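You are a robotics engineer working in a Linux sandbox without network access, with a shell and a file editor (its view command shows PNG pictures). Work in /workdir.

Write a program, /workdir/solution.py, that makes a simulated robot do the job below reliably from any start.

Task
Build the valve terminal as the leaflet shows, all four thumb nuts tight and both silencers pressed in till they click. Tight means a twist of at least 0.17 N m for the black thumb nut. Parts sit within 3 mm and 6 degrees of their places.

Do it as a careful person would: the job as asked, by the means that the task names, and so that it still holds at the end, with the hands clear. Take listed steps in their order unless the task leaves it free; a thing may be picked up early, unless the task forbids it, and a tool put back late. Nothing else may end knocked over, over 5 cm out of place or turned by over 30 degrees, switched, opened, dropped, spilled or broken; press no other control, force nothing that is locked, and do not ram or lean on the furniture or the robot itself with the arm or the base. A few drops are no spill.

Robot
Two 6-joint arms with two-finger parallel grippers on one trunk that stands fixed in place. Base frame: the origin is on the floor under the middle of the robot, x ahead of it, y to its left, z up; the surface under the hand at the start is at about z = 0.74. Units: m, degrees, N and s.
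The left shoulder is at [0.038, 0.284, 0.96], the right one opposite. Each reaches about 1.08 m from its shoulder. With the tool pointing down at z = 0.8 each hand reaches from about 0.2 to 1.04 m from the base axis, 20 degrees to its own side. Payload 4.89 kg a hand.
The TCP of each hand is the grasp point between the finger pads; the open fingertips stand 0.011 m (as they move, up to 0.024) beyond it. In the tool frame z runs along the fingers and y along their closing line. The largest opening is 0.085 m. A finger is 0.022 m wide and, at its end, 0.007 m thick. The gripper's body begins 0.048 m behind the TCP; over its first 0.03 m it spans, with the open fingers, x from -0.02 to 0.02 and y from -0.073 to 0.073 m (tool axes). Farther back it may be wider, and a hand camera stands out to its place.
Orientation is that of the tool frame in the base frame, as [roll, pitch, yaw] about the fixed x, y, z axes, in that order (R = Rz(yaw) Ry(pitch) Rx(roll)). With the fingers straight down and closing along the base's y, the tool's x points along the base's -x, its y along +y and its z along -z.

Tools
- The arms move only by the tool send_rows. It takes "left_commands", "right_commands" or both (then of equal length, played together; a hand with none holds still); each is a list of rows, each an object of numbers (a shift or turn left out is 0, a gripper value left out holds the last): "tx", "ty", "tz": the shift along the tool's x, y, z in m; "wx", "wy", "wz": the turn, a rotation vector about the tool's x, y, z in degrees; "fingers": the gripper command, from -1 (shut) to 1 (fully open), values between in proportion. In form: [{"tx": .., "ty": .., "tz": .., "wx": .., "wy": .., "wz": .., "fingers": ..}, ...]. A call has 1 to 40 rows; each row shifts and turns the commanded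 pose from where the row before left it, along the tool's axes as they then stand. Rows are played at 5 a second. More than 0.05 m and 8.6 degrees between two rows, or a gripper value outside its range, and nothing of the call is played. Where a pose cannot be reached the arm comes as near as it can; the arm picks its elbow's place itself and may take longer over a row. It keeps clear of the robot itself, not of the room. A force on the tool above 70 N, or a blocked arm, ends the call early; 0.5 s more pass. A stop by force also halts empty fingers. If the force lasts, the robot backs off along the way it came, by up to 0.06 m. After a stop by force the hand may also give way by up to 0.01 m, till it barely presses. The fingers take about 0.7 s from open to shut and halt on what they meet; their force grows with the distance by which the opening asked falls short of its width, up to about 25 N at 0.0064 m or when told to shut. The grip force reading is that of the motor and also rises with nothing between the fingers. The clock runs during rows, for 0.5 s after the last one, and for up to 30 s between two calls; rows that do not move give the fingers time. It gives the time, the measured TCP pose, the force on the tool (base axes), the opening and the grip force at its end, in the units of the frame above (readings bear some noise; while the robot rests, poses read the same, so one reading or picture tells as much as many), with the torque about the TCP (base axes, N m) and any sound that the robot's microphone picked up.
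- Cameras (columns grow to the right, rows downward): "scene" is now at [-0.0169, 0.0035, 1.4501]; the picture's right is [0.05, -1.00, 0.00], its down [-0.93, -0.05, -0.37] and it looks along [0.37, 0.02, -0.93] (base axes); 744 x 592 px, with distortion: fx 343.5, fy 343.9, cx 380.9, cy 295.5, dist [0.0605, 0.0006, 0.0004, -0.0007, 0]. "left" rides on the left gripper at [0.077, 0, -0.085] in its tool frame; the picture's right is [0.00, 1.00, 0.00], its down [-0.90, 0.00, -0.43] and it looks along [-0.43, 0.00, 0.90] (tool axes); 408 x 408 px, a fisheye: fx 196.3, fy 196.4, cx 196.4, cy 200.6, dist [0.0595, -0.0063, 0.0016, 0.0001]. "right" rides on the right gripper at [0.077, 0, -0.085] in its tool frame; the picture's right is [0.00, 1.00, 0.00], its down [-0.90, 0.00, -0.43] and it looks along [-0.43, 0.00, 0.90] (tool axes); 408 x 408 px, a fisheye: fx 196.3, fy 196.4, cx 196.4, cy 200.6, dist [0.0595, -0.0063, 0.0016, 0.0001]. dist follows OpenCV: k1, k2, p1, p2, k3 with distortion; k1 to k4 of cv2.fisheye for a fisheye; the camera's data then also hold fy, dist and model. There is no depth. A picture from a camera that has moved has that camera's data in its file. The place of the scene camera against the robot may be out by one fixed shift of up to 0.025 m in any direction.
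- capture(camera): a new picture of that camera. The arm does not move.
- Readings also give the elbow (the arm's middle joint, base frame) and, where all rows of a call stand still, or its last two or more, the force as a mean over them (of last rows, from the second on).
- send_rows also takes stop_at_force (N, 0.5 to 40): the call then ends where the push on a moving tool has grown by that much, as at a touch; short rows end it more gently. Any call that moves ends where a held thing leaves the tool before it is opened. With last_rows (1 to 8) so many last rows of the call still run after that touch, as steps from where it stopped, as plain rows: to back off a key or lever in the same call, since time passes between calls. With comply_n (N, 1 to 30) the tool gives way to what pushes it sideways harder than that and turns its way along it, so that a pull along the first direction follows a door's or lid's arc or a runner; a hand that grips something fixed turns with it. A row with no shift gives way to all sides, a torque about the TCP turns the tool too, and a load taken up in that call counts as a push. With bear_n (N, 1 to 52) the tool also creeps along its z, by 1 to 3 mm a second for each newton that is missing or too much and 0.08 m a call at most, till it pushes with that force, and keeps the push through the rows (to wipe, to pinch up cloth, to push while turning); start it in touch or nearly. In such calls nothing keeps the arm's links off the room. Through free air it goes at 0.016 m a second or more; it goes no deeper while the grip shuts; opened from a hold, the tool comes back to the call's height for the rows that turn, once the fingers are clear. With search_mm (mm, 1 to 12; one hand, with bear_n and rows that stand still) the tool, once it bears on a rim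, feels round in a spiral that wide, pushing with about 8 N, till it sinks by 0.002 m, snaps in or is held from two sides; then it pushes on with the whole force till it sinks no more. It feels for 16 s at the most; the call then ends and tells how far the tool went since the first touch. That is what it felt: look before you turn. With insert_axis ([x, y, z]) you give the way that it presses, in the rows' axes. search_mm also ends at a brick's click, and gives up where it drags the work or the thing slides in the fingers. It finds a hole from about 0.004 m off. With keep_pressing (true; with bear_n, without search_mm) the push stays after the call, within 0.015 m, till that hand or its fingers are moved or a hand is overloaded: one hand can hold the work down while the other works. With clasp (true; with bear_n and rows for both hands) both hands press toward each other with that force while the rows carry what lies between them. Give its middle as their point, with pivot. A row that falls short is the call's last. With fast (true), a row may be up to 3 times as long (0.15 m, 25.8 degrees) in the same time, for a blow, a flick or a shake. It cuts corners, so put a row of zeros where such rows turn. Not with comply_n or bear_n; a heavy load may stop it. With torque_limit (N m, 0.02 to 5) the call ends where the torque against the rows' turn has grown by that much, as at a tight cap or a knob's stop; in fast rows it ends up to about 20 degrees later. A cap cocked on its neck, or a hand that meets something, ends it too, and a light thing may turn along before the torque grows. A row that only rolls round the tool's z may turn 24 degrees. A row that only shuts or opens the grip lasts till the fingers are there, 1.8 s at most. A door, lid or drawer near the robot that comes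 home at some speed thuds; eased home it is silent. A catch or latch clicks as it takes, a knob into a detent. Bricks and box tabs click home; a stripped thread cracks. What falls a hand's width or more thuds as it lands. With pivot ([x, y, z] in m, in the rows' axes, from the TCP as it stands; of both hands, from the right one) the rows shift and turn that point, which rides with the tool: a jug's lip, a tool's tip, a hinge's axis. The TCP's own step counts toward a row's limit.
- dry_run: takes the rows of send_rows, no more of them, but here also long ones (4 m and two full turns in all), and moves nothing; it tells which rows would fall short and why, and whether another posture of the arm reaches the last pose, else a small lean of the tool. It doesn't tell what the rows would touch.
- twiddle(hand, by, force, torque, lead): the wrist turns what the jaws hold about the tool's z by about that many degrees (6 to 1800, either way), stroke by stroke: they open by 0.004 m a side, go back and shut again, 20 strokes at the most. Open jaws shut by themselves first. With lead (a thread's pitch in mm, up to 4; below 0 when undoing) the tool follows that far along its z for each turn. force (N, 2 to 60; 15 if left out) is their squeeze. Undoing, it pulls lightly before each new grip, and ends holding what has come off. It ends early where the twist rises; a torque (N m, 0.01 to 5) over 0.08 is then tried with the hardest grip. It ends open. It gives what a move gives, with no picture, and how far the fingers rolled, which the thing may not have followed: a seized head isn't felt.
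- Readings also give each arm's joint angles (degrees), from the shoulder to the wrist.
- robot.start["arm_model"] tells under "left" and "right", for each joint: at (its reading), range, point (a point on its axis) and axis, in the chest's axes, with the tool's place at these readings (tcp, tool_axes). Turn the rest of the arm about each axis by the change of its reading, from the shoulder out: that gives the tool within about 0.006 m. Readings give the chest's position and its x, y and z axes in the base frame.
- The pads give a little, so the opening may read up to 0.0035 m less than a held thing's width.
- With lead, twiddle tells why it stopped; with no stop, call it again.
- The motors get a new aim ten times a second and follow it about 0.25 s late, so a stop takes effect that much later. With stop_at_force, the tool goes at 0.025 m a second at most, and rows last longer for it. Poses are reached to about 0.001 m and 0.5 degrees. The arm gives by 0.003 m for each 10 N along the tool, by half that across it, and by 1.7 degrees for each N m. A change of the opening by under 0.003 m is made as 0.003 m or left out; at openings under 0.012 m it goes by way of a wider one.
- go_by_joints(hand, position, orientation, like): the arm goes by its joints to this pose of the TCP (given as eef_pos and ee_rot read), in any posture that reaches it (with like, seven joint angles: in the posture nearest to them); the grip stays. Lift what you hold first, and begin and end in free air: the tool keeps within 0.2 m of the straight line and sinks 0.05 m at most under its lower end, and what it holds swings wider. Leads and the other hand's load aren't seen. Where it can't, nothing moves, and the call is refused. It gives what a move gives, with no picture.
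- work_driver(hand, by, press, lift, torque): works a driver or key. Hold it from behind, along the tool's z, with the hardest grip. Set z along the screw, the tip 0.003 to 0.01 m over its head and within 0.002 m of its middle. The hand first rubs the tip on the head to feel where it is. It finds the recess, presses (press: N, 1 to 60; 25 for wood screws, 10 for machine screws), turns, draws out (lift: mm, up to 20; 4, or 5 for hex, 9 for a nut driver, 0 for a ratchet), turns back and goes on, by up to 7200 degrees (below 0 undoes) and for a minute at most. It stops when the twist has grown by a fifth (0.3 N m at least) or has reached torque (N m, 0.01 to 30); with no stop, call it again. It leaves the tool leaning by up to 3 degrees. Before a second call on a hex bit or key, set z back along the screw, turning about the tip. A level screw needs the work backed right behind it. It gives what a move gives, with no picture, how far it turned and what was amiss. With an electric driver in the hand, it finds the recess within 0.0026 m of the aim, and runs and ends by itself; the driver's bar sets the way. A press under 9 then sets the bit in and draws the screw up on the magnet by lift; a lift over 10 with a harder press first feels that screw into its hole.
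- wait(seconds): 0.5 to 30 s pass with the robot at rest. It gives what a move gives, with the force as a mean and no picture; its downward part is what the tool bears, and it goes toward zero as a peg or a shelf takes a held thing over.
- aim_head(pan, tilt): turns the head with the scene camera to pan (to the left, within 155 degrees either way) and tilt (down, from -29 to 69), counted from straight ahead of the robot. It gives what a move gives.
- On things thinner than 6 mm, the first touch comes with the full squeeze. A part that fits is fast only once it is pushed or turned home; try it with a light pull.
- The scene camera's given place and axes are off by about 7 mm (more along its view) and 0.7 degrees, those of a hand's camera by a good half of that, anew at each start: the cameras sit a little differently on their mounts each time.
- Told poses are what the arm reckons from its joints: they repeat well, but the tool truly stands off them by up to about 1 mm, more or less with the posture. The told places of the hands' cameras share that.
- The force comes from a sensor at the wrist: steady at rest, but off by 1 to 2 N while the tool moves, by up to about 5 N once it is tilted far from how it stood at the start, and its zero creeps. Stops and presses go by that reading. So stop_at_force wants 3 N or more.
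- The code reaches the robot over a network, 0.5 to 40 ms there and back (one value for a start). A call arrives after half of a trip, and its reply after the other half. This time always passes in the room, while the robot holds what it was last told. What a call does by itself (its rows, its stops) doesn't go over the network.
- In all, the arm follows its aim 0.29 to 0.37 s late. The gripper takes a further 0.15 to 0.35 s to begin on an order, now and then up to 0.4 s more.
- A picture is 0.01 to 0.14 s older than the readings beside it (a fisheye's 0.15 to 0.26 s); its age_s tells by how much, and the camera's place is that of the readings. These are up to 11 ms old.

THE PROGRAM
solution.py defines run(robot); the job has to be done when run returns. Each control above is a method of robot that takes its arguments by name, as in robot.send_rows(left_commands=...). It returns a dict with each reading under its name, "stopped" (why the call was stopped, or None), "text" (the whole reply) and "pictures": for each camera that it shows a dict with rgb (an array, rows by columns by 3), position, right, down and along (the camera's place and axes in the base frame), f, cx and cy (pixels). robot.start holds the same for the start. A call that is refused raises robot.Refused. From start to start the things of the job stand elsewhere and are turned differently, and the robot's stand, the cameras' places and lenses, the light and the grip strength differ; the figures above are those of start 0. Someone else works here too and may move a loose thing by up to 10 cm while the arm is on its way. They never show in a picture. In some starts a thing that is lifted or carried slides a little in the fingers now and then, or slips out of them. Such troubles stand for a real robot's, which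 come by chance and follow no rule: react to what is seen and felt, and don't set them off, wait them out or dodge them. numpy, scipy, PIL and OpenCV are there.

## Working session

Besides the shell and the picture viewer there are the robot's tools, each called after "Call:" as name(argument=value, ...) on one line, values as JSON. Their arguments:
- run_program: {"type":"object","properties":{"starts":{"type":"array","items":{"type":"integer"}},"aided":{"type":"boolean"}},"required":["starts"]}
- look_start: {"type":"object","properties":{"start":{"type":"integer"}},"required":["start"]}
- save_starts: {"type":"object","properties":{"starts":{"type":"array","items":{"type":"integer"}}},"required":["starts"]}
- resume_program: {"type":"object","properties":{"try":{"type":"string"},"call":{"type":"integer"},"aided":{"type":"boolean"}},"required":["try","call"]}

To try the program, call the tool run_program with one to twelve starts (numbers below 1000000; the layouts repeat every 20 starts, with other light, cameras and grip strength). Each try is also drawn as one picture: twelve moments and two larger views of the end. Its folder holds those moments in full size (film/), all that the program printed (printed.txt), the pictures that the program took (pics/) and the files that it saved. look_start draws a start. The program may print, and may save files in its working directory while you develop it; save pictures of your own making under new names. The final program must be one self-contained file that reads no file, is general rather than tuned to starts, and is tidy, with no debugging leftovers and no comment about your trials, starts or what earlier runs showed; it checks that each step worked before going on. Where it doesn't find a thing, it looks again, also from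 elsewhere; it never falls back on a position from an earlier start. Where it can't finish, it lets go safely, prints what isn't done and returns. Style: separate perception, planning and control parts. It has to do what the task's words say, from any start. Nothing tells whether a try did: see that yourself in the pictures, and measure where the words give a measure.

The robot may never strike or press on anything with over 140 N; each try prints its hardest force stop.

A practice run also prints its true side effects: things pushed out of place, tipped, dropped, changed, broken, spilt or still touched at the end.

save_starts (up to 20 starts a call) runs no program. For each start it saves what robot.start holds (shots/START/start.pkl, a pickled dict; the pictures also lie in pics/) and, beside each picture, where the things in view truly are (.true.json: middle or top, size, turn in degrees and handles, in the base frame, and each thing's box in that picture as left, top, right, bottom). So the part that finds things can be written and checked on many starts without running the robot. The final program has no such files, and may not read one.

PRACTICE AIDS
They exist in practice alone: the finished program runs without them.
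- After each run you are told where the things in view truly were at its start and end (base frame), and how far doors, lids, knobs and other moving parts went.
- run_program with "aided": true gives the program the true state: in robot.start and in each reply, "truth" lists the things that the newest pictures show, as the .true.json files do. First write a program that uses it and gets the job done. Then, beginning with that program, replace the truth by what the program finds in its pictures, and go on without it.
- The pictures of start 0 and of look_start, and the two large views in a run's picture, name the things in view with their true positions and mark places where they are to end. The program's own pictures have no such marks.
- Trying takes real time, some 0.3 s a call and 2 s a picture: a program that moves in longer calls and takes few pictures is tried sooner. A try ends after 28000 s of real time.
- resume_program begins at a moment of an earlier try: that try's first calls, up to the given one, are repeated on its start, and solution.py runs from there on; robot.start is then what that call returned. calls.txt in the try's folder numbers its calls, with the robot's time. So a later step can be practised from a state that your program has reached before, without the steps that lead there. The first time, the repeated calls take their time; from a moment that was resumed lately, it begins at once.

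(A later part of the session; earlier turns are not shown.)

```bash
cd /workdir/dev; cat src/d_picture.py src/e_survey.py
```

```text
# =====================================================================================
# Perception
# =====================================================================================

class Camera:
    """A lens, its place on its carrier, and the colour that the mat has in its pictures."""

    FISHEYE_FIELD = 231

    def __init__(self, data, mount):
        self.mount, self.teal = mount, self.mat_colour(data["rgb"])
        height, width = data["rgb"].shape[:2]
        lens = np.array([[data["f"], 0, data["cx"]], [0, data["fy"], data["cy"]], [0, 0, 1]])
        fisheye = data["model"] == "fisheye"
        self.size = (640, 640) if fisheye else (width, height)
        self.focal = data["f"] * (1.1 if fisheye else 1)
        self.centre = np.array(self.size) / 2
        straight = np.array([[self.focal, 0, self.centre[0]], [0, self.focal, self.centre[1]], [0, 0, 1]])
        self.maps = (cv2.fisheye if fisheye else cv2).initUndistortRectifyMap(
            lens, np.array(data["dist"], float), np.eye(3), straight, self.size, cv2.CV_32FC1)
        u, v = self.maps
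        self.field = (u > 2) & (u < width - 3) & (v > 2) & (v < height - 3)
        if fisheye:
            self.field &= np.hypot(u - data["cx"], v - data["cy"]) < self.FISHEYE_FIELD

    @staticmethod
    def mat_colour(rgb):
        colours = cv2.blur(rgb, (5, 5)).reshape(-1, 3).astype(np.float32)
        red, green, blue = colours.T
        teal = (green > 35) & (red < 0.8 * green) & (red > 0.5 * green) & (abs(blue - 0.96 * green) < 0.16 * green)
        return np.median(colours[teal], axis=0) if teal.sum() > 300 else np.float32((64, 94, 90))


class Picture:
    """An undistorted picture. The carrier is the pose of what the camera rides on."""

    def __init__(self, rgb, camera, carrier, hand=None):
        self.camera, self.carrier = camera, carrier
        self.rgb = cv2.remap(rgb.astype(np.float32), *camera.maps, cv2.INTER_CUBIC)
        self.clear = camera.field.copy()
        if hand:
            self.clear &= ~self.mask(carrier, hand.hull[:-1], grow=3)

    @property
    def pose(self):
        return self.carrier @ self.camera.mount

    @property
    def eye(self):
        return self.pose[:3, 3]

    def pixels(self, local):
        return local[..., :2] / np.maximum(local[..., 2:], 0.002) * self.camera.focal + self.camera.centre

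    def project(self, points):
        return self.pixels(carry(inverse(self.pose), points))

    @staticmethod
    def read(image, pixels):
        """The values of an image at a list of pixels; zero outside."""
        column, row = np.round(pixels).astype(int).T
        inside = (column >= 0) & (column < image.shape[1]) & (row >= 0) & (row < image.shape[0])
        values = np.zeros((len(pixels),) + image.shape[2:], image.dtype)
        values[inside] = image[row[inside], column[inside]]
        return values

    def outlines(self, frame, solids):
        """For each solid the pixels whose convex hull it covers."""
        into = inverse(self.pose) @ frame
        for solid in solids:
            corners = carry(into, solid.corners)
            depth = corners[:, 2:] - 0.01
            if depth.min() < 0:
                ahead = depth[:, 0] > 0
                share = depth[ahead, None] / (depth[ahead, None] - depth[~ahead])
                cuts = corners[ahead, None] * (1 - share) + corners[~ahead] * share
                corners = np.vstack([corners[ahead], *cuts])
            yield self.pixels(corners)

    def mask(self, frame, solids, grow=0):
        """The pixels that these solids cover, grown by so many pixels."""
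        canvas = np.zeros(self.clear.shape, np.uint8)
        for outline in self.outlines(frame, solids):
            fill(canvas, outline, 1)
        spread = cv2.dilate if grow > 0 else cv2.erode
        return spread(canvas, np.ones((3, 3), np.uint8), iterations=abs(grow)) > 0

    def relief(self, body):
        """For each pixel, at what level its line of sight meets the body; 0 where it does not, or only low down."""
        canvas, layers = np.zeros(self.clear.shape, np.uint8), []
        for solid in body.shape.hull:
            points = carry(body.pose, np.vstack([solid.corners, solid.points]))
            levels, local = level_of(points), carry(inverse(self.pose), points)
            pixels, ahead = self.pixels(local), local[:, 2] > 0.01
            layers += [(level, pixels[ahead & (levels >= level)]) for level in range(15, 160, 3)
                       if levels.min() - 3 < level < levels.max()]
        for level, pixels in sorted(layers, key=lambda layer: layer[0]):
            fill(canvas, pixels, level)
        return canvas

    def paints(self):
        """For each paint, how much each pixel looks like it, from -100 to 100.

        Bare mat and wood speak fully against a paint; other things less, as they may stand in front."""
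        colour = cv2.GaussianBlur(self.rgb, (0, 0), 0.8).clip(0) / self.camera.teal * np.float32((0.63, 0.9, 0.9))
        red, green, blue = cv2.split(np.log(colour + 0.05))
        warm, cold, light = red - green, blue - green, np.log(colour.mean(axis=2) + 0.05)
        tint, hue = np.hypot(warm, cold), 0.55 * warm + cold
        margins = {
            "teal": [(0.17 - np.hypot(warm + 0.35, cold)) / 0.07, (light + 1) / 0.2],
            "wood": [(0.14 - np.hypot(warm - 0.15, cold + 0.3)) / 0.06, (light + 0.8) / 0.2],
            "blue": [(cold - 0.26) / 0.12],
            "green": [(-cold - 0.21) / 0.09, (-warm - 0.18) / 0.1],
            "orange": [(warm - 0.36) / 0.1, -hue / 0.08],
            "red": [(warm - 0.3) / 0.12, hue / 0.08],
            "yellow": [(-cold - 0.15) / 0.1, (warm + 0.15) / 0.1, (0.4 - warm) / 0.1],
            "black": [np.maximum((0.19 - tint) / 0.07, (-light - 1.1 - np.maximum(tint, 2.5 * tint - 0.6)) / 0.2),
                      (0.1 - light) / 0.5],
            "grey": [(0.21 - tint) / 0.07, (light + 0.62) / 0.2]}
        paints = {paint: np.min(rules, axis=0).clip(-1, 1) for paint, rules in margins.items()}
        paints["black"] = cv2.dilate(paints["black"], np.ones((3, 3), np.uint8))
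        floor = -0.3 - 0.7 * np.maximum(paints["teal"], paints.pop("wood")).clip(0)
        paints = {paint: (100 * np.maximum(likeness, floor) * self.clear).astype(np.int8)
                  for paint, likeness in paints.items()}
        return {**paints, "print": paints["grey"], "lettering": paints["red"]}


def level_of(points):
    """Heights above the table in mm."""
    return (points[..., 2] - TABLE_HEIGHT) / MM


def fill(canvas, pixels, value):
    if len(pixels):
        cv2.fillConvexPoly(canvas, cv2.convexHull((pixels * 4 + 0.5).astype(np.int32)), value, shift=2)


def visible_edges(body, picture, others):
    """Points on the edges of a body that the picture shows, and the edges' directions."""
    eye = carry(inverse(body.pose), picture.eye)
    points, tangents = [], []
    for solid in body.shape.solids:
        one, other = np.sum(solid.faces * (solid.points - eye), axis=2) < 0
        seen = np.where(solid.smooth, one ^ other, one | other) & solid.sharp
        points.append(carry(body.pose, solid.points[seen]))
        tangents.append(solid.tangents[seen] @ body.pose[:3, :3].T)
    points, tangents = np.vstack(points), np.vstack(tangents)
    seen = picture.read(picture.clear, picture.project(points))
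    for blocker in [body, *others]:
        seen &= ~blocker.hides(picture.eye, points)
    return points[seen], tangents[seen]


def find_edges(picture, pixels, normals, reach):
    """How far along each normal the nearest strong step in colour lies, and a weight for it."""
    steps = np.arange(-reach - 1.5, reach + 1.51, 0.5)
    line = pixels[:, None] + steps[None, :, None] * normals[:, None]
    beside = (normals[:, None, ::-1] * (1, -1))
    profile = sum(cv2.remap(picture.rgb, (line + k * beside).astype(np.float32), None, cv2.INTER_CUBIC)
                  for k in (-1, 0, 1)) / 3
    rise, steps = np.linalg.norm(profile[:, 4:] - profile[:, :-4], axis=2), steps[2:-2]
    peak = (rise * np.exp(-0.5 * (steps / reach) ** 2))[:, 1:-1].argmax(axis=1) + 1
    before, top, after = (rise[np.arange(len(peak)), peak + k] for k in (-1, 0, 1))
    nudge = 0.5 * (before - after) / np.minimum(before - 2 * top + after, -1e-6)
    return steps[peak] + 0.5 * nudge.clip(-1, 1), np.clip((top - 7) / 22, 0, 1) * (abs(nudge) < 1)


def fit_edges(body, pictures, others, slack, axes=np.eye(3), reach=4, calibrate=False):
    """Move a body till its edges lie on those in the pictures.

    slack tells how far it may be expected to shift along and turn about the axes.  With calibrate,
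    the mount of the pictures' camera is corrected too.  Gives the share of the edges that agree."""
    stiffness = 1 / np.r_[slack, [0.003] * 3, [0.4] * 3] ** 2
    total, share = np.zeros(12), 0.0
    for reach in [reach] * 3 + [max(2, reach / 2)] * 2 + [1.5] * 2:
        rows, middle = [], body.middle
        for picture in pictures:
            points, tangents = visible_edges(body, picture, others)
            if not len(points):
                continue
            pixels = picture.project(points)
            normals = unit(picture.project(points + tangents * 1e-4) - pixels)[:, ::-1] * (1, -1)
            pull = np.stack([np.sum((picture.project(points + axis * 1e-5) - pixels) * normals, axis=1) / 1e-5
                             for axis in np.eye(3)], axis=1)
            lens = -picture.pose[:3, :3] * calibrate
            rows.append(np.c_[pull @ axes, np.radians(np.cross(points - middle, pull)) @ axes,
                              pull @ lens, np.radians(np.cross(points - picture.eye, pull)) @ lens,
                              np.transpose(find_edges(picture, pixels, normals, reach))])
        if not rows:
            return 0.0
        slopes, misses, strengths = np.split(np.vstack(rows), [12, 13], axis=1)
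        step = np.zeros((12, 1))
        for _ in range(5):
            weighted = slopes * strengths / (1 + ((misses - slopes @ step) / (0.25 * reach)) ** 2)
            step = np.linalg.solve(weighted.T @ slopes + np.diag(stiffness),
                                   weighted.T @ misses - (stiffness * total)[:, None])
        shift, turn, mount_shift, mount_turn = step.reshape(4, 3)
        body.pose = body.moved(axes @ shift, axes @ turn).pose
        if calibrate:
            pictures[0].camera.mount = pictures[0].camera.mount @ pose(mount_shift, spin(mount_turn))
        total += step.ravel()
        share = np.mean((strengths > 0.1) & (abs(misses) < 0.8))
    return share


def climb(rate, steps, halvings):
    """The change, in multiples of the steps and of their halves, that a rating likes best."""
    change = np.zeros(len(steps))
    best = rate(change)
    for level in range(halvings + 1):
        for _ in range(12):
            before = best
            for step in np.diag(steps)[np.nonzero(steps)] / 2 ** level:
                for trial in (change + step, change - step):
                    value = rate(trial)
                    if value > best:
                        best, change = value, trial
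                        break
            if best == before:
                break
    return change


class Survey:
    """The paint in some pictures that no known thing accounts for, and the relief of the known things."""

    def __init__(self, pictures):
        self.paints = {picture: dict(picture.paints) for picture in pictures}
        self.reliefs = {picture: np.zeros(picture.clear.shape, np.uint8) for picture in pictures}

    def cancel(self, picture, mask, paints):
        maps = self.paints[picture]
        for paint in paints:
            maps[paint] = np.where(mask & (maps[paint] > 0), 0, maps[paint])

    def confine(self, mat):
        """Disregard the floor, the wall and the neighbours' benches."""
        for picture in self.paints:
            self.cancel(picture, ~picture.mask(mat.pose, [WORK_AREA]), ("black", "grey", "print"))

    def explain(self, body, grow=2):
        for picture, maps in self.paints.items():
            relief = self.reliefs[picture] = np.maximum(self.reliefs[picture], picture.relief(body))
            for paint in {solid.paint for solid in body.shape.solids}:
                solids = [solid for solid in body.shape.solids if solid.paint == paint]
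                top = max(level_of(carry(body.pose, solid.corners)).max() for solid in solids)
                shown = relief <= top if paint == "print" else picture.paints[paint] > 0
                self.cancel(picture, picture.mask(body.pose, solids, grow) & shown, list(maps))

    def shows(self, picture, points):
        """Which of the points a picture has in view, with no known thing in front of them."""
        pixels = picture.project(points)
        return picture.read(picture.clear, pixels) & (picture.read(self.reliefs[picture], pixels) <= level_of(points))

    def views(self, point, count):
        """The nearest pictures that show the point."""
        seeing = [picture for picture in self.paints if self.shows(picture, point[None])[0]]
        return sorted(seeing, key=lambda picture: np.linalg.norm(picture.eye - point))[:count]

    def hidden(self, body, picture, window=np.s_[:]):
        """The pixels at which a known thing would stand in front of the body."""
        return self.reliefs[picture][window] > max(0, level_of(body.middle))

    def match(self, body, picture):
        """How many pixels speak for the body standing there, less those that speak against it."""
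        eye = carry(inverse(body.pose), picture.eye)
        solids = sorted(body.shape.hull, key=lambda solid: -np.sum((solid.middle - eye) ** 2))
        solids += [solid for solid in body.shape.solids if solid.mark and solid.lid @ (eye - solid.middle) > 0]
        outlines = list(picture.outlines(body.pose, solids))
        pixels = np.vstack(outlines)
        if not len(pixels):
            return 0.0
        low, high = (np.clip(corner, 0, picture.camera.size).astype(int)
                     for corner in (pixels.min(axis=0), pixels.max(axis=0) + 2))
        if np.any(high <= low):
            return 0.0
        canvas = np.zeros((high - low)[::-1], np.uint8)
        numbers = {solid.paint: number for number, solid in enumerate(solids, 1)}
        for solid, outline in zip(solids, outlines):
            fill(canvas, outline - low, numbers[solid.paint])
        window = np.s_[low[1]:high[1], low[0]:high[0]]
        least = np.int8(-100) * ~self.hidden(body, picture, window)
        return sum(cv2.sumElems(np.maximum(self.paints[picture][paint][window], least) * (canvas == number))[0]
                   for paint, number in numbers.items()) / 100

    def rate(self, body, pictures=None):
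        return sum(self.match(body, picture) for picture in pictures or self.paints)

    def adjust(self, body, steps, halvings, pictures=None, axes=np.eye(3)):
        """The body moved, in steps along and about the axes, to where it matches best."""
        moved = lambda change: body.moved(axes @ change[:3], axes @ change[3:])
        return moved(climb(lambda change: self.rate(moved(change), pictures), steps, halvings))

    def place(self, guesses, steps, halvings=3, tries=3):
        """The best match near one of the guesses."""
        guesses = sorted(guesses, key=self.rate, reverse=True)[:tries]
        return max((self.adjust(guess, steps, halvings) for guess in guesses), key=self.rate)

    def quality(self, body, pictures, if_hidden=0.0):
        """From 1 for a clean match down to 0, also where the same paint goes on all round."""
        area, hidden, around = 1, 0, []
        for picture in pictures:
            inner, near, far = (picture.mask(body.pose, body.shape.hull, grow) & picture.clear for grow in (0, 3, 7))
            area, hidden = area + inner.sum(), hidden + np.sum(inner & self.hidden(body, picture))
            around += list(self.paints[picture][body.shape.solids[0].paint][far & ~near] > 0)
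        return (self.rate(body, pictures) + if_hidden * hidden) / area - np.mean(around or [0])


def lying(kind, up, yaw, point, ground):
    """A part lying at that point with its direction up pointing upward."""
    rotation = spin(Z * yaw) @ spin(swing(up, Z))
    frame = pose(point - rotation @ kind.shape.middle, rotation)
    return Part(kind.shape, shifted(frame, Z * (ground - carry(frame, kind.shape.corners)[:, 2].min())), kind)


class Terrain:
    """The height of what a loose part may rest on, in cells over the work area."""

    CELL = 0.004

    def __init__(self, mat, bodies):
        self.frame, self.low = mat.pose, WORK_AREA.corners.min(axis=0)[:2]
        self.supports = [Body(TABLE, mat.pose), mat, *bodies]
        u, v = np.meshgrid(*(np.arange(a, b, self.CELL) for a, b in zip(self.low, WORK_AREA.corners.max(axis=0))))
        self.heights = np.full(u.shape, TABLE_HEIGHT, np.float32)
        broad = [carry(body.pose, solid.corners) for body in self.supports for solid in body.shape.hull
                 if np.ptp(solid.corners, axis=0)[:2].min() > 0.022]
        for corners in sorted(broad, key=lambda corners: corners[:, 2].max()):
            fill(self.heights, self.cells(corners), corners[:, 2].max())
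        self.points = carry(mat.pose, np.stack([u, v, 0 * u], axis=-1))
        self.points[..., 2] = self.heights

    def cells(self, points):
        return (carry(inverse(self.frame), points)[..., :2] - self.low) / self.CELL

    def height(self, point):
        return Picture.read(self.heights, self.cells([point]))[0]

    def is_raised(self, point):
        return self.height(point) > MANIFOLD_TOP - 0.005

    def rest(self, kind, up, yaw, point):
        return lying(kind, up, yaw, point, self.height(point))

    def uneven(self, point):
        ring = point + 0.02 * np.array([X, Y, -X, -Y])
        return np.ptp(Picture.read(self.heights, self.cells(ring))) > 0.002

    def gap(self, body):
        """How far a body is from just touching its support."""
        return abs(min(body.distance(support, 0.02) for support in self.supports))


FLAT = np.array([0.006, 0.006, 0.004, 0, 0, 12])
FREE = np.array([0.003, 0.003, 0.003, 8, 8, 8])
SHIFT = np.array([0.003, 0.003, 0.004, 0, 0, 0])


def likely_poses(survey, terrain, kind, point, pictures):
    """Ways for a part of this kind to lie at about that point."""
    rate = lambda part: survey.rate(part, pictures)
    for halvings in (0, 1):
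        guesses = []
        for up in kind.rests:
            yaws = [0] if kind.round and up[2] else range(0, 360, 20)
            guesses += sorted((terrain.rest(kind, up, yaw, point) for yaw in yaws), key=rate)[-1 - halvings:]
        flat = sorted((survey.adjust(guess, FLAT, halvings, pictures) for guess in guesses), key=rate)
        point = flat[-1].middle
    flat = [survey.adjust(part, FLAT / 4, 1, pictures) for part in flat[-4:]]
    tilted = [survey.adjust(part, FREE, 2, pictures) for part in flat]
    if kind.slants and terrain.uneven(point):
        tilted += sorted((survey.adjust(terrain.rest(kind, spin(Y * slant) @ Z, yaw, point), SHIFT, 1, pictures)
                          for slant in (90, *kind.slants) for yaw in range(0, 360, 30)), key=rate)[-24:]
    return flat + tilted


MARK_COLOURS = {"black": (-0.5, -0.5, -0.5), "yellow": (1.5, 0, -1.5), "lettering": (-1, 1, 0)}


def mark_evidence(part, pictures):
    """Above zero where the holes, the lamp and the lettering show at their places; below where they fail to."""
    total = 0.0
    for picture, mark in itertools.product(pictures, part.shape.solids):
        middle = carry(part.pose, mark.middle)
        sight = picture.eye - middle
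        facing = part.pose[:3, :3] @ mark.lid @ unit(sight)
        if not mark.mark or mark.paint not in MARK_COLOURS or facing < 0.3 or part.hides(picture.eye, middle):
            continue
        radius = np.ptp(mark.corners, axis=0)[:2].min() / 2
        rim = mark.corners - mark.middle
        inner, outer = (picture.project(carry(part.pose, mark.middle + offsets))
                        for offsets in (rim / 3, rim + unit(rim) * radius * 0.8))
        if picture.read(picture.clear, outer).all():
            inside, outside = (np.log(np.median(picture.read(picture.rgb, pixels), axis=0).clip(0) + 6)
                               for pixels in (inner, outer))
            contrast = (inside - outside) @ MARK_COLOURS[mark.paint]
            total += np.clip(contrast - 0.15, -0.15, 0.3) * facing / (sight @ sight)
    return total / sum(1 / np.sum((picture.eye - part.middle) ** 2) for picture in pictures)


def is_level(part, tolerance=0.8):
    """Whether a part lies as it would on a flat surface."""
    slopes = np.degrees(np.arcsin(abs(part.pose[2, :3]).clip(0, 1)))
    return slopes.max() > 90 - tolerance or (part.kind.round and slopes[2] < tolerance)


def best_pose(survey, terrain, candidates, pictures, others):
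    """The candidate, or its twin, that agrees best with the paint, the edges, the marks and the support."""
    candidates = sorted(candidates, key=lambda part: survey.rate(part, pictures), reverse=True)
    most, merits = max(1, survey.rate(candidates[0], pictures)), {}
    for part in candidates:
        if merits and survey.rate(part, pictures) < 0.7 * most:
            break
        level = is_level(part) and not (part.kind.slants and terrain.uneven(part.middle) and abs(part.pose[2, 2]) < 0.5)
        tilt = 0.05 if level else 10
        agreement = fit_edges(part, pictures, others, [0.003, 0.003, 0.003, tilt, tilt, 8], reach=3)
        merit = (survey.rate(part, pictures) / most + agreement - 0.08 * (not level)
                 - 0.04 * max(0, terrain.gap(part) / MM - 1.5))
        for twin in [part] + [part.moved(0, part.pose[:3, :3] @ axis * 180) for axis in part.kind.twins]:
            merits[twin] = merit + 0.6 * mark_evidence(twin, pictures) + 0.02 * twin.pose[2, 2]
    part = max(merits, key=merits.get)
    if part.kind.round:
        part.pose = part.pose @ turned(Z * (heading(part.pose[2, :3]) - 90))
    part.quality = survey.quality(part, pictures)
    return part


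def find_parts(survey, terrain, others, near=None, hints=()):
    """The loose parts that the pictures show, if wished only those near a point. Hints are poses worth trying."""
    found = []
    probes = terrain.points[None] + np.array([0.009, 0.024])[:, None, None, None] * Z
    pixels = {picture: picture.project(probes.reshape(-1, 3)) for picture in survey.paints}
    shown = {picture: survey.shows(picture, probes.reshape(-1, 3)) for picture in pixels}
    seen = np.sum(list(shown.values()), axis=0)
    for paints in (["blue"], ["green"], ["orange"], ["red"], ["black", "grey"]):
        untried = (seen >= min(2, len(pixels))).reshape(probes.shape[:3])
        if near is not None:
            untried &= np.linalg.norm((probes - near)[..., :2], axis=-1) < 0.16
        for _ in range(20):
            votes = sum(np.max([picture.read(survey.paints[picture][paint], where) for paint in paints], axis=0) / 100
                        * shown[picture] for picture, where in pixels.items())
            votes = (votes / np.maximum(seen, 1)).reshape(untried.shape).clip(-0.2)
            peaks = sum(share * ndimage.gaussian_filter(votes, (0, blur, blur)) for share, blur in ((1, 1.2), (0.5, 4)))
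            cell = np.unravel_index((peaks * untried).argmax(), peaks.shape)
            if not untried[cell] or peaks[cell] < 0.25:
                break
            untried &= np.linalg.norm((probes - probes[cell])[..., :2], axis=-1) > 0.018
            pictures = survey.views(probes[cell], 4)
            if not pictures:
                continue
            candidates = [part for kind in KINDS if kind.paint in paints
                          for part in likely_poses(survey, terrain, kind, probes[cell], pictures)]
            candidates += [replace(hint) for hint in hints
                           if hint.kind.paint in paints and np.linalg.norm(hint.middle - probes[cell]) < 0.04]
            part = best_pose(survey, terrain, candidates, pictures, others + found)
            if part.quality > (0.22 if terrain.is_raised(part.middle) else 0.3):
                found.append(part)
                survey.explain(part)
    return found
```

```bash
cd /workdir/dev; cat src/f_fixtures.py src/g_bench.py src/k_arm.py src/l_space.py
```

```text
def grid_of(shape, frame, xs, ys, yaws):
    return [Body(shape, frame @ pose((x, y, 0), spin(Z * yaw))) for x, y, yaw in itertools.product(xs, ys, yaws)]


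SLIDE = np.array([0.02, 0.02, 0, 0, 0, 4])


def find_mat(picture):
    survey = Survey([picture])
    guesses = grid_of(MAT, pose(Z * MAT_TOP), np.arange(0.3, 1, 0.05), np.arange(-0.3, 0.31, 0.1), (-105, -90, -75))
    mat = survey.place(guesses, SLIDE)
    return mat if survey.quality(mat, [picture]) > 0.2 else None


def find_leaflet(picture, mat):
    survey = Survey([picture])
    survey.confine(mat)
    behind = shifted(mat.pose, Z * (TABLE_HEIGHT - MAT_TOP))
    return survey.place(grid_of(LEAFLET, behind, np.arange(-0.3, 0.31, 0.05), np.arange(0.26, 0.48, 0.04), [0]), SLIDE)


def find_manifold(pictures, mat, leaflet):
    """Roughly where the manifold stands on the mat; it may be the other way round."""
    survey = Survey(pictures)
    survey.confine(mat)
    survey.explain(leaflet)
    guesses = grid_of(Shape(*MANIFOLD.hull[:2]), shifted(mat.pose, Z * (MANIFOLD_TOP - MAT_TOP)),
                      np.arange(-0.32, 0.33, 0.04), np.arange(-0.12, 0.13, 0.04), range(0, 180, 20))
    return Body(MANIFOLD, survey.place(guesses, SLIDE).pose)


def orient_manifold(manifold, pictures):
    """The manifold as close pictures show it, the right way round."""
    survey = Survey(pictures)
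    guesses = [Body(MANIFOLD, manifold.pose @ turned(Z * yaw)) for yaw in (0, 180)]
    return survey.place(guesses, SLIDE, halvings=4)


def calibrate(manifold, pictures, others):
    """Correct a hand camera's mount from views of the manifold. Gives the share of edges that agree."""
    camera, survey = pictures[0].camera, Survey(pictures)
    moved = lambda change, by: manifold.moved((*change[:2], 0) - by, Z * change[2])
    change = climb(lambda c: sum(survey.match(moved(c, p.pose[:3, :3] @ c[3:]), p) for p in pictures),
                   np.array([0.004, 0.004, 2, 0.004, 0.004, 0.004]), 2)
    manifold.pose, camera.mount = moved(change, 0 * Z).pose, camera.mount @ pose(change[3:])
    for reach in (6, 3):
        share = fit_edges(manifold, pictures, others, [0.01, 0.01, 2e-5, 1e-3, 1e-3, 3], reach=reach, calibrate=True)
    return share



class Bench:
    """What is known of the things on the table."""

    MANIFOLD_SLACK = np.array([0.002, 0.002, 1e-6, 1e-3, 1e-3, 0.7])

    def __init__(self, picture, mat):
        self.mat = mat
        self.leaflet = find_leaflet(picture, mat)
        self.manifold = find_manifold([picture], mat, self.leaflet)
        self.loose = []
        self.filled = {}  # for each slot with a part in it, how high that stands above its place

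    def seat(self, slot, height=0.0):
        return self.manifold.pose @ pose(np.array(slot.place) * MM + Z * height)

    def seated(self, slot, height=0.0):
        return Part(slot.kind.shape, self.seat(slot, height), slot.kind, 1.0)

    @property
    def mounted(self):
        return [self.seated(slot, height) for slot, height in self.filled.items()]

    @property
    def assembly(self):
        """The manifold and the parts on it as one body."""
        solids = [solid.moved(np.array(slot.place) * MM + Z * height)
                  for slot, height in self.filled.items() for solid in slot.kind.shape.solids]
        return Body(Shape(*MANIFOLD.solids, *solids), self.manifold.pose)

    @property
    def terrain(self):
        return Terrain(self.mat, [self.manifold, *self.mounted])

    @property
    def stray(self):
        """The highest of the loose parts that lie on the manifold; None if there are none."""
        terrain = self.terrain
        strays = [part for part in self.loose if terrain.is_raised(part.middle)]
        return max(strays, key=lambda part: part.middle[2], default=None)

    def obstacles(self, without=None):
        return [*(Body(shape, self.mat.pose) for shape in (TABLE, WALL, *NEIGHBOURS)), self.mat, self.leaflet,
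                self.manifold, *self.mounted, *(part for part in self.loose if part is not without)]

    def spares(self, kind):
        """The loose parts of a kind, and how many more there must be somewhere."""
        needed = sum(slot.kind is kind and slot not in self.filled for slot in LEAFLET_STEPS)
        parts = sorted((part for part in self.loose if part.kind is kind), key=lambda part: -part.quality)[:needed]
        return parts, needed - len(parts)

    def nooks(self, point):
        """Places between the mounted valves where a part that fell near a point may lie hidden, the nearest first."""
        places = [carry(self.manifold.pose, ((slot.place[0] + 26) * MM, 0, 0))
                  for slot in self.filled if slot.kind in VALVES]
        return sorted((place for place in places if np.linalg.norm((place - point)[:2]) < 0.2),
                      key=lambda place: np.linalg.norm(place - point))

    def hindrance(self, part, slot):
        """The other loose part that comes nearest to this one or to its slot; None if all keep away."""
        gaps = {other: min(other.distance(body, 0.06) for body in (part, self.seated(slot)))
                for other in self.loose if other is not part}
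        return min((other for other in gaps if gaps[other] < 0.06), key=gaps.get, default=None)

    def neighbour(self, part):
        """The slot next to a loose part from which the topmost part can simply be lifted; None if there is none."""
        x = carry(inverse(self.manifold.pose), part.middle)[0] / MM
        topmost = {slot.place[0]: slot for slot in LEAFLET_STEPS if slot in self.filled}
        near = [slot for slot in topmost.values() if not slot.rest and self.seated(slot).distance(part, 0.05) < 0.05]
        return min(near, key=lambda slot: abs(slot.place[0] - x) + slot.place[2] / 5, default=None)

    def unmount(self, slot):
        """Count the part in a slot as a loose one again, and give it."""
        self.loose.append(self.seated(slot, self.filled.pop(slot)))
        return self.loose[-1]

    def survey(self, pictures):
        """A survey of the pictures in which all that is not loose is accounted for."""
        survey = Survey(pictures)
        survey.confine(self.mat)
        for body in (self.mat, self.leaflet, self.manifold, *self.mounted):
            survey.explain(body, grow=3)
        return survey

    def refine_furniture(self, pictures):
        survey = Survey(pictures)
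        self.mat = survey.adjust(self.mat, SLIDE / 2, 4)
        survey.confine(self.mat)
        survey.explain(self.manifold)
        self.leaflet = survey.adjust(self.leaflet, SLIDE / 2, 3)

    def track_manifold(self, pictures, others=()):
        """Follow the manifold in close pictures, by its own edges if they show. Tells whether it was found."""
        for trial, screens, share in ((replace(self.manifold), self.mounted, 0.37), (self.assembly, [], 0.28)):
            if fit_edges(trial, pictures, [*screens, *others], self.MANIFOLD_SLACK, reach=3) > share:
                self.manifold.pose = trial.pose
                return True
        return False

    def regain_manifold(self, pictures):
        """Look for the manifold all round its place, as it may have been moved."""
        steps, known = np.arange(-0.12, 0.13, 0.03), self.assembly
        found = Survey(pictures).place(grid_of(known.shape, known.pose, steps, steps, (-25, 0, 25)), SLIDE)
        fit_edges(found, pictures, [], 3 * self.MANIFOLD_SLACK, reach=6)
        self.manifold.pose = best_by_edges([known, found], pictures, [], self.MANIFOLD_SLACK).pose

    def update_parts(self, pictures, near=None, hints=()):
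        """Drop the parts that are gone, add new ones, and measure anew what lies at the point near."""
        survey = self.survey(pictures)

        def remains(part):
            if near is not None and np.linalg.norm(part.middle - near) < 0.02:
                return False
            views = [view for view in survey.views(part.middle, 4) if angle_between(view.eye - part.middle, Z) < 55]
            return len(views) < 2 or survey.quality(part, views) > -0.4

        self.loose = [part for part in self.loose if remains(part)]
        for part in self.loose:
            survey.explain(part)
        for part in find_parts(survey, self.terrain, [self.manifold, *self.mounted, *self.loose], near, hints):
            if all(part.distance(other, MM) > -0.004 for other in self.mounted):
                self.loose = [other for other in self.loose if part.distance(other, MM) > -0.004] + [part]

    def confirm(self, part, pictures):
        """Whether the last of the pictures still shows the part at its place; if so, that is refined."""
        survey, others = self.survey(pictures[-1:]), [other for other in self.loose if other is not part]
        for other in others:
            survey.explain(other)
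        if survey.quality(part, pictures[-1:], if_hidden=0.6) < 0.15:
            return False
        tilt = 0.05 if is_level(part) else 2
        fit_edges(part, pictures, [self.manifold, *self.mounted, *others], [0.002, 0.002, 0.001, tilt, tilt, 2], reach=3)
        return True

    def misfit(self, slot, pictures):
        """By what distance and angle the pictures show a part off its place in a slot."""
        guesses = [self.seated(slot, height) for height in np.arange(0, slot.entry, 0.003)]
        part = best_by_edges(guesses, pictures, [self.manifold, *self.mounted], [0.001, 0.001, 0.001, 0.5, 0.5, 3])
        return gap(part.pose, self.seat(slot)) if Survey(pictures).quality(part, pictures) > 0.1 else (np.inf, 0)


def best_by_edges(guesses, pictures, others, slack, axes=np.eye(3)):
    """The guess that fits the edges best; a later one has to be clearly better than an earlier one."""
    best, most = None, -1
    for guess in guesses:
        share = fit_edges(guess, pictures, others, slack, axes, reach=2)
        if share > most + 0.06:
            best, most = guess, share
    return best


def measure_load(load, picture):
    """The pose of a held part in the tool frame. It may have slid down between the pads, and tipped a little."""
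    tool = picture.carrier
    held, closing = Body(load.shape, tool @ load.pose), tool[:3, 1]
    across = unit(np.cross(closing, Z))
    up = np.cross(across, closing)
    guesses = [replace(held)] + [held.moved(-up * drop, closing * tip)
                                 for tip in (0, -2.5, 2.5) for drop in np.arange(0.002, 0.013, 0.002)]
    fit = best_by_edges(guesses, [picture], [], [2e-4, 5e-5, 0.002, 0.05, 1, 0.05], np.c_[across, closing, up])
    return inverse(tool) @ fit.pose if np.linalg.norm(fit.middle - held.middle) > 0.0018 else load.pose


# =====================================================================================
# Planning
# =====================================================================================

class Arm:
    """Kinematics of one arm in its elbow-up posture."""

    def __init__(self, model, chest):
        points, axes = np.array(model["point"]) + chest, np.array(model["axis"])
        self.side = -axes[0][2]
        self.base = points[0]
        self.range = np.delete(np.array(model["range"]), 2, axis=0)
        across = axes[1]
        in_plane = lambda v: np.linalg.norm(np.cross(v, across))
        self.upper = in_plane(points[3] - points[1])
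        self.fore = in_plane(points[4] - points[3])
        tcp, along = np.array(model["tcp"]) + chest, np.array(model["tool_axes"])[2]
        self.tool = (tcp - points[5]) @ along
        wrist = tcp - self.tool * along
        self.link = (wrist - points[5]) @ axes[5] * self.side
        self.offset = (wrist - self.base) @ across
        self.park = pointing_down((0.38, 0.36 * self.side, 1.42))
        mirrored = lambda point: pose(point * (1, -1, 1))
        self.surroundings = [Body(ARM_COLUMN, pose(self.base)), Body(ARM_COLUMN, mirrored(self.base)),
                             Body(UPPER_ARM, mirrored(self.solve(self.park)[1][0])),
                             Body(PARKED_ARM, mirrored(self.park[:3, 3]))]

    def allows(self, joints):
        """Whether the joints keep clear of their ends, and the elbow is neither straight nor folded."""
        return np.all((joints > self.range[:, 0] + 5) & (joints < self.range[:, 1] - 5)) and 14 < joints[2] < 149

    def strain(self, tool):
        """How awkward a tool pose is: about 0 for an easy one, infinite where it is out of reach."""
        solution = self.solve(tool)
        if not solution or not self.allows(solution[0]):
            return np.inf
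        inward, _, elbow, _, _, roll = solution[0]
        return ((lean_of(tool) / 45) ** 3 + abs(roll) / 400 + max(0, inward - 35) / 50
                + max(0, elbow - 130, 45 - elbow) / 25)

    def solve(self, tool):
        """Joint angles and the chain of joint centres for a tool pose; None if out of reach."""
        along = tool[:3, 2]
        wrist = tool[:3, 3] - self.tool * along
        reach = wrist - self.base
        radius = np.hypot(*reach[:2])
        if radius < abs(self.offset) + 0.02:
            return None
        pan = np.arctan2(reach[1], reach[0]) - np.arcsin(self.offset / radius)
        out, across = np.array([np.cos(pan), np.sin(pan), 0]), np.array([-np.sin(pan), np.cos(pan), 0])
        link = unit(np.cross(along, across))
        target = reach - self.link * link
        r, h = target @ out, target[2]
        bend = (r * r + h * h - self.upper ** 2 - self.fore ** 2) / (2 * self.upper * self.fore)
        if abs(bend) > 1:
            return None
        elbow = np.arccos(bend)
        lift = np.arctan2(r, h) - np.arctan2(self.fore * np.sin(elbow), self.upper + self.fore * bend)
        pitch = np.arctan2(-link[2], link @ out)
        roll = np.arctan2(tool[:3, 1] @ link, -tool[:3, 0] @ link)
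        joints = np.degrees([-self.side * pan, lift, elbow, lift + elbow - pitch,
                             np.arccos(-self.side * (along @ across)), -self.side * roll])
        shoulder = self.base + self.offset * across
        knee = self.upper * (np.sin(lift) * out + np.cos(lift) * Z)
        chain = np.array([shoulder, shoulder + knee, self.base + knee,
                          self.base + r * out + h * Z, self.base + target, wrist])
        return joints, chain


def glide(arm, start, goal, step=0.04, turn=8.0):
    """Poses in small steps from start to goal, rolling the way that the last joint allows."""
    def coordinates(tool):
        lean = swing(-Z, tool[:3, 2])
        yaw = heading((spin(-lean) @ tool[:3, :3] @ FINGERS_DOWN)[:, 0])
        solution = arm.solve(tool)
        if solution:
            rolled = arm.side * (solution[0][5] - solution[0][0])
            yaw = rolled + wrap(yaw - rolled)
        return np.r_[tool[:3, 3], lean, yaw]

    first = coordinates(start)
    change = coordinates(goal) - first
    angle = np.linalg.norm(change[3:6]) + abs(change[6])
    count = int(np.ceil(max(np.linalg.norm(change[:3]) / step, angle / turn, 0.5)))
    return [pose(c[:3], spin(c[3:6]) @ spin(Z * c[6]) @ FINGERS_DOWN)
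            for c in first + change * np.arange(1, count + 1)[:, None] / count]


class Space:
    """Where a hand can go among the obstacles, with its opening and with its load (in the tool frame)."""

    ARM_RADIUS = 0.05
    TRAVEL_ROOM = 0.02

    def __init__(self, arm, obstacles, width, load=None):
        self.arm, self.obstacles, self.load = arm, obstacles + arm.surroundings, load
        self.hand = hand_shape(round(width / MM))

    def room(self, tool, limit=0.01):
        """The smallest gap to an obstacle, at most limit; negative also where the arm does not reach."""
        solution = self.arm.solve(tool)
        if not solution or not self.arm.allows(solution[0]):
            return -1.0
        chain = solution[1][2:]
        links = np.vstack([np.linspace(a, b, 5) for a, b in zip(chain, chain[1:])])
        moving = [Body(self.hand, tool)] + ([Body(self.load.shape, tool @ self.load.pose)] if self.load else [])
        for obstacle in self.obstacles:
            near = obstacle.shape.distance(carry(inverse(obstacle.pose), links), limit + self.ARM_RADIUS)
            limit = min(limit, near - self.ARM_RADIUS, *(body.distance(obstacle, limit) for body in moving))
            if limit < -0.005:
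                break
        return limit

    def passes(self, start, goal, room):
        """Whether the straight way keeps that much room, and the roll goes without a jump."""
        poses = [start] + ([] if alike(start, goal, 1e-6, 1e-3) else glide(self.arm, start, goal, step=0.02))
        if any(self.room(tool, room + MM) < room for tool in poses[1:]):
            return False
        rolls = [solution[0][5] for solution in map(self.arm.solve, poses) if solution]
        return np.all(abs(np.diff(rolls)) < 90)

    def route(self, start, goal):
        """The corners of a way up, across and down from start to goal; None if there is none."""
        leaving, arriving = (np.clip(self.room(end), 0, 0.01) - 0.003 for end in (start, goal))
        far = np.linalg.norm(goal[:2, 3] - start[:2, 3]) > 0.2
        lowest = max(min(start[2, 3], goal[2, 3]), TABLE_HEIGHT + 0.15 * far)
        for height in lowest + np.array([0, 0.02, 0.045, 0.08, 0.13, 0.2, 0.28]):
            up, over = raised(start, height), raised(goal, height)
            if not (self.passes(start, up, leaving) and self.passes(over, goal, arriving)):
                continue
            midway = glide(self.arm, up, over)
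            midway = midway[len(midway) // 2]
            outward = unit((midway[:3, 3] - self.arm.base) * (1, 1, 0))
            for detour in (0, -0.08, 0.1, -0.16, 0.2):
                across = [up, shifted(midway, outward * detour), over] if detour else [up, over]
                if all(self.passes(a, b, self.TRAVEL_ROOM) for a, b in zip(across, across[1:])):
                    return across + [goal]
        return None

    def viewpoints(self, start, target, distance, merit):
        """Free tool poses whose camera has the target in clear view, the best first.

        merit rates a tool pose and the direction from the target to the camera."""
        screens = [body for body in self.obstacles if body.clearance(target) > 0.004]
        close = [body for body in screens if body.clearance(target) < 0.04]
        around, options = target + 0.011 * np.array([X, Y, -X, -Y]), []
        for yaw, lean, aside, farther in itertools.product(
                range(0, 360, 30), (0, 14, -14, 28, -28, -42), (0, 0.5, -0.5), (1, 1.25, 1.6)):
            tool = pointing_down((0, 0, 0), yaw, lean)
            sight = (tool @ CAMERA_MOUNT)[:3, :3] @ unit(np.array([aside, -0.42, 1]))
            eye = target - sight * distance * farther
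            tool[:3, 3] = eye - carry(tool, CAMERA_MOUNT[:3, 3])
            hidden = sum(body.hides(eye, around).mean() for body in close)
            effort = gap(start, tool)[1] / 600 + abs(lean) / 200 + (farther - 1)
            options.append((effort + 2 * hidden - merit(tool, -sight), tool, eye))
        for _, tool, eye in sorted(options, key=lambda option: option[0]):
            free = self.room(tool, 0.03) > self.TRAVEL_ROOM + 0.003
            if free and not any(body.hides(eye, target) for body in screens):
                yield tool
```

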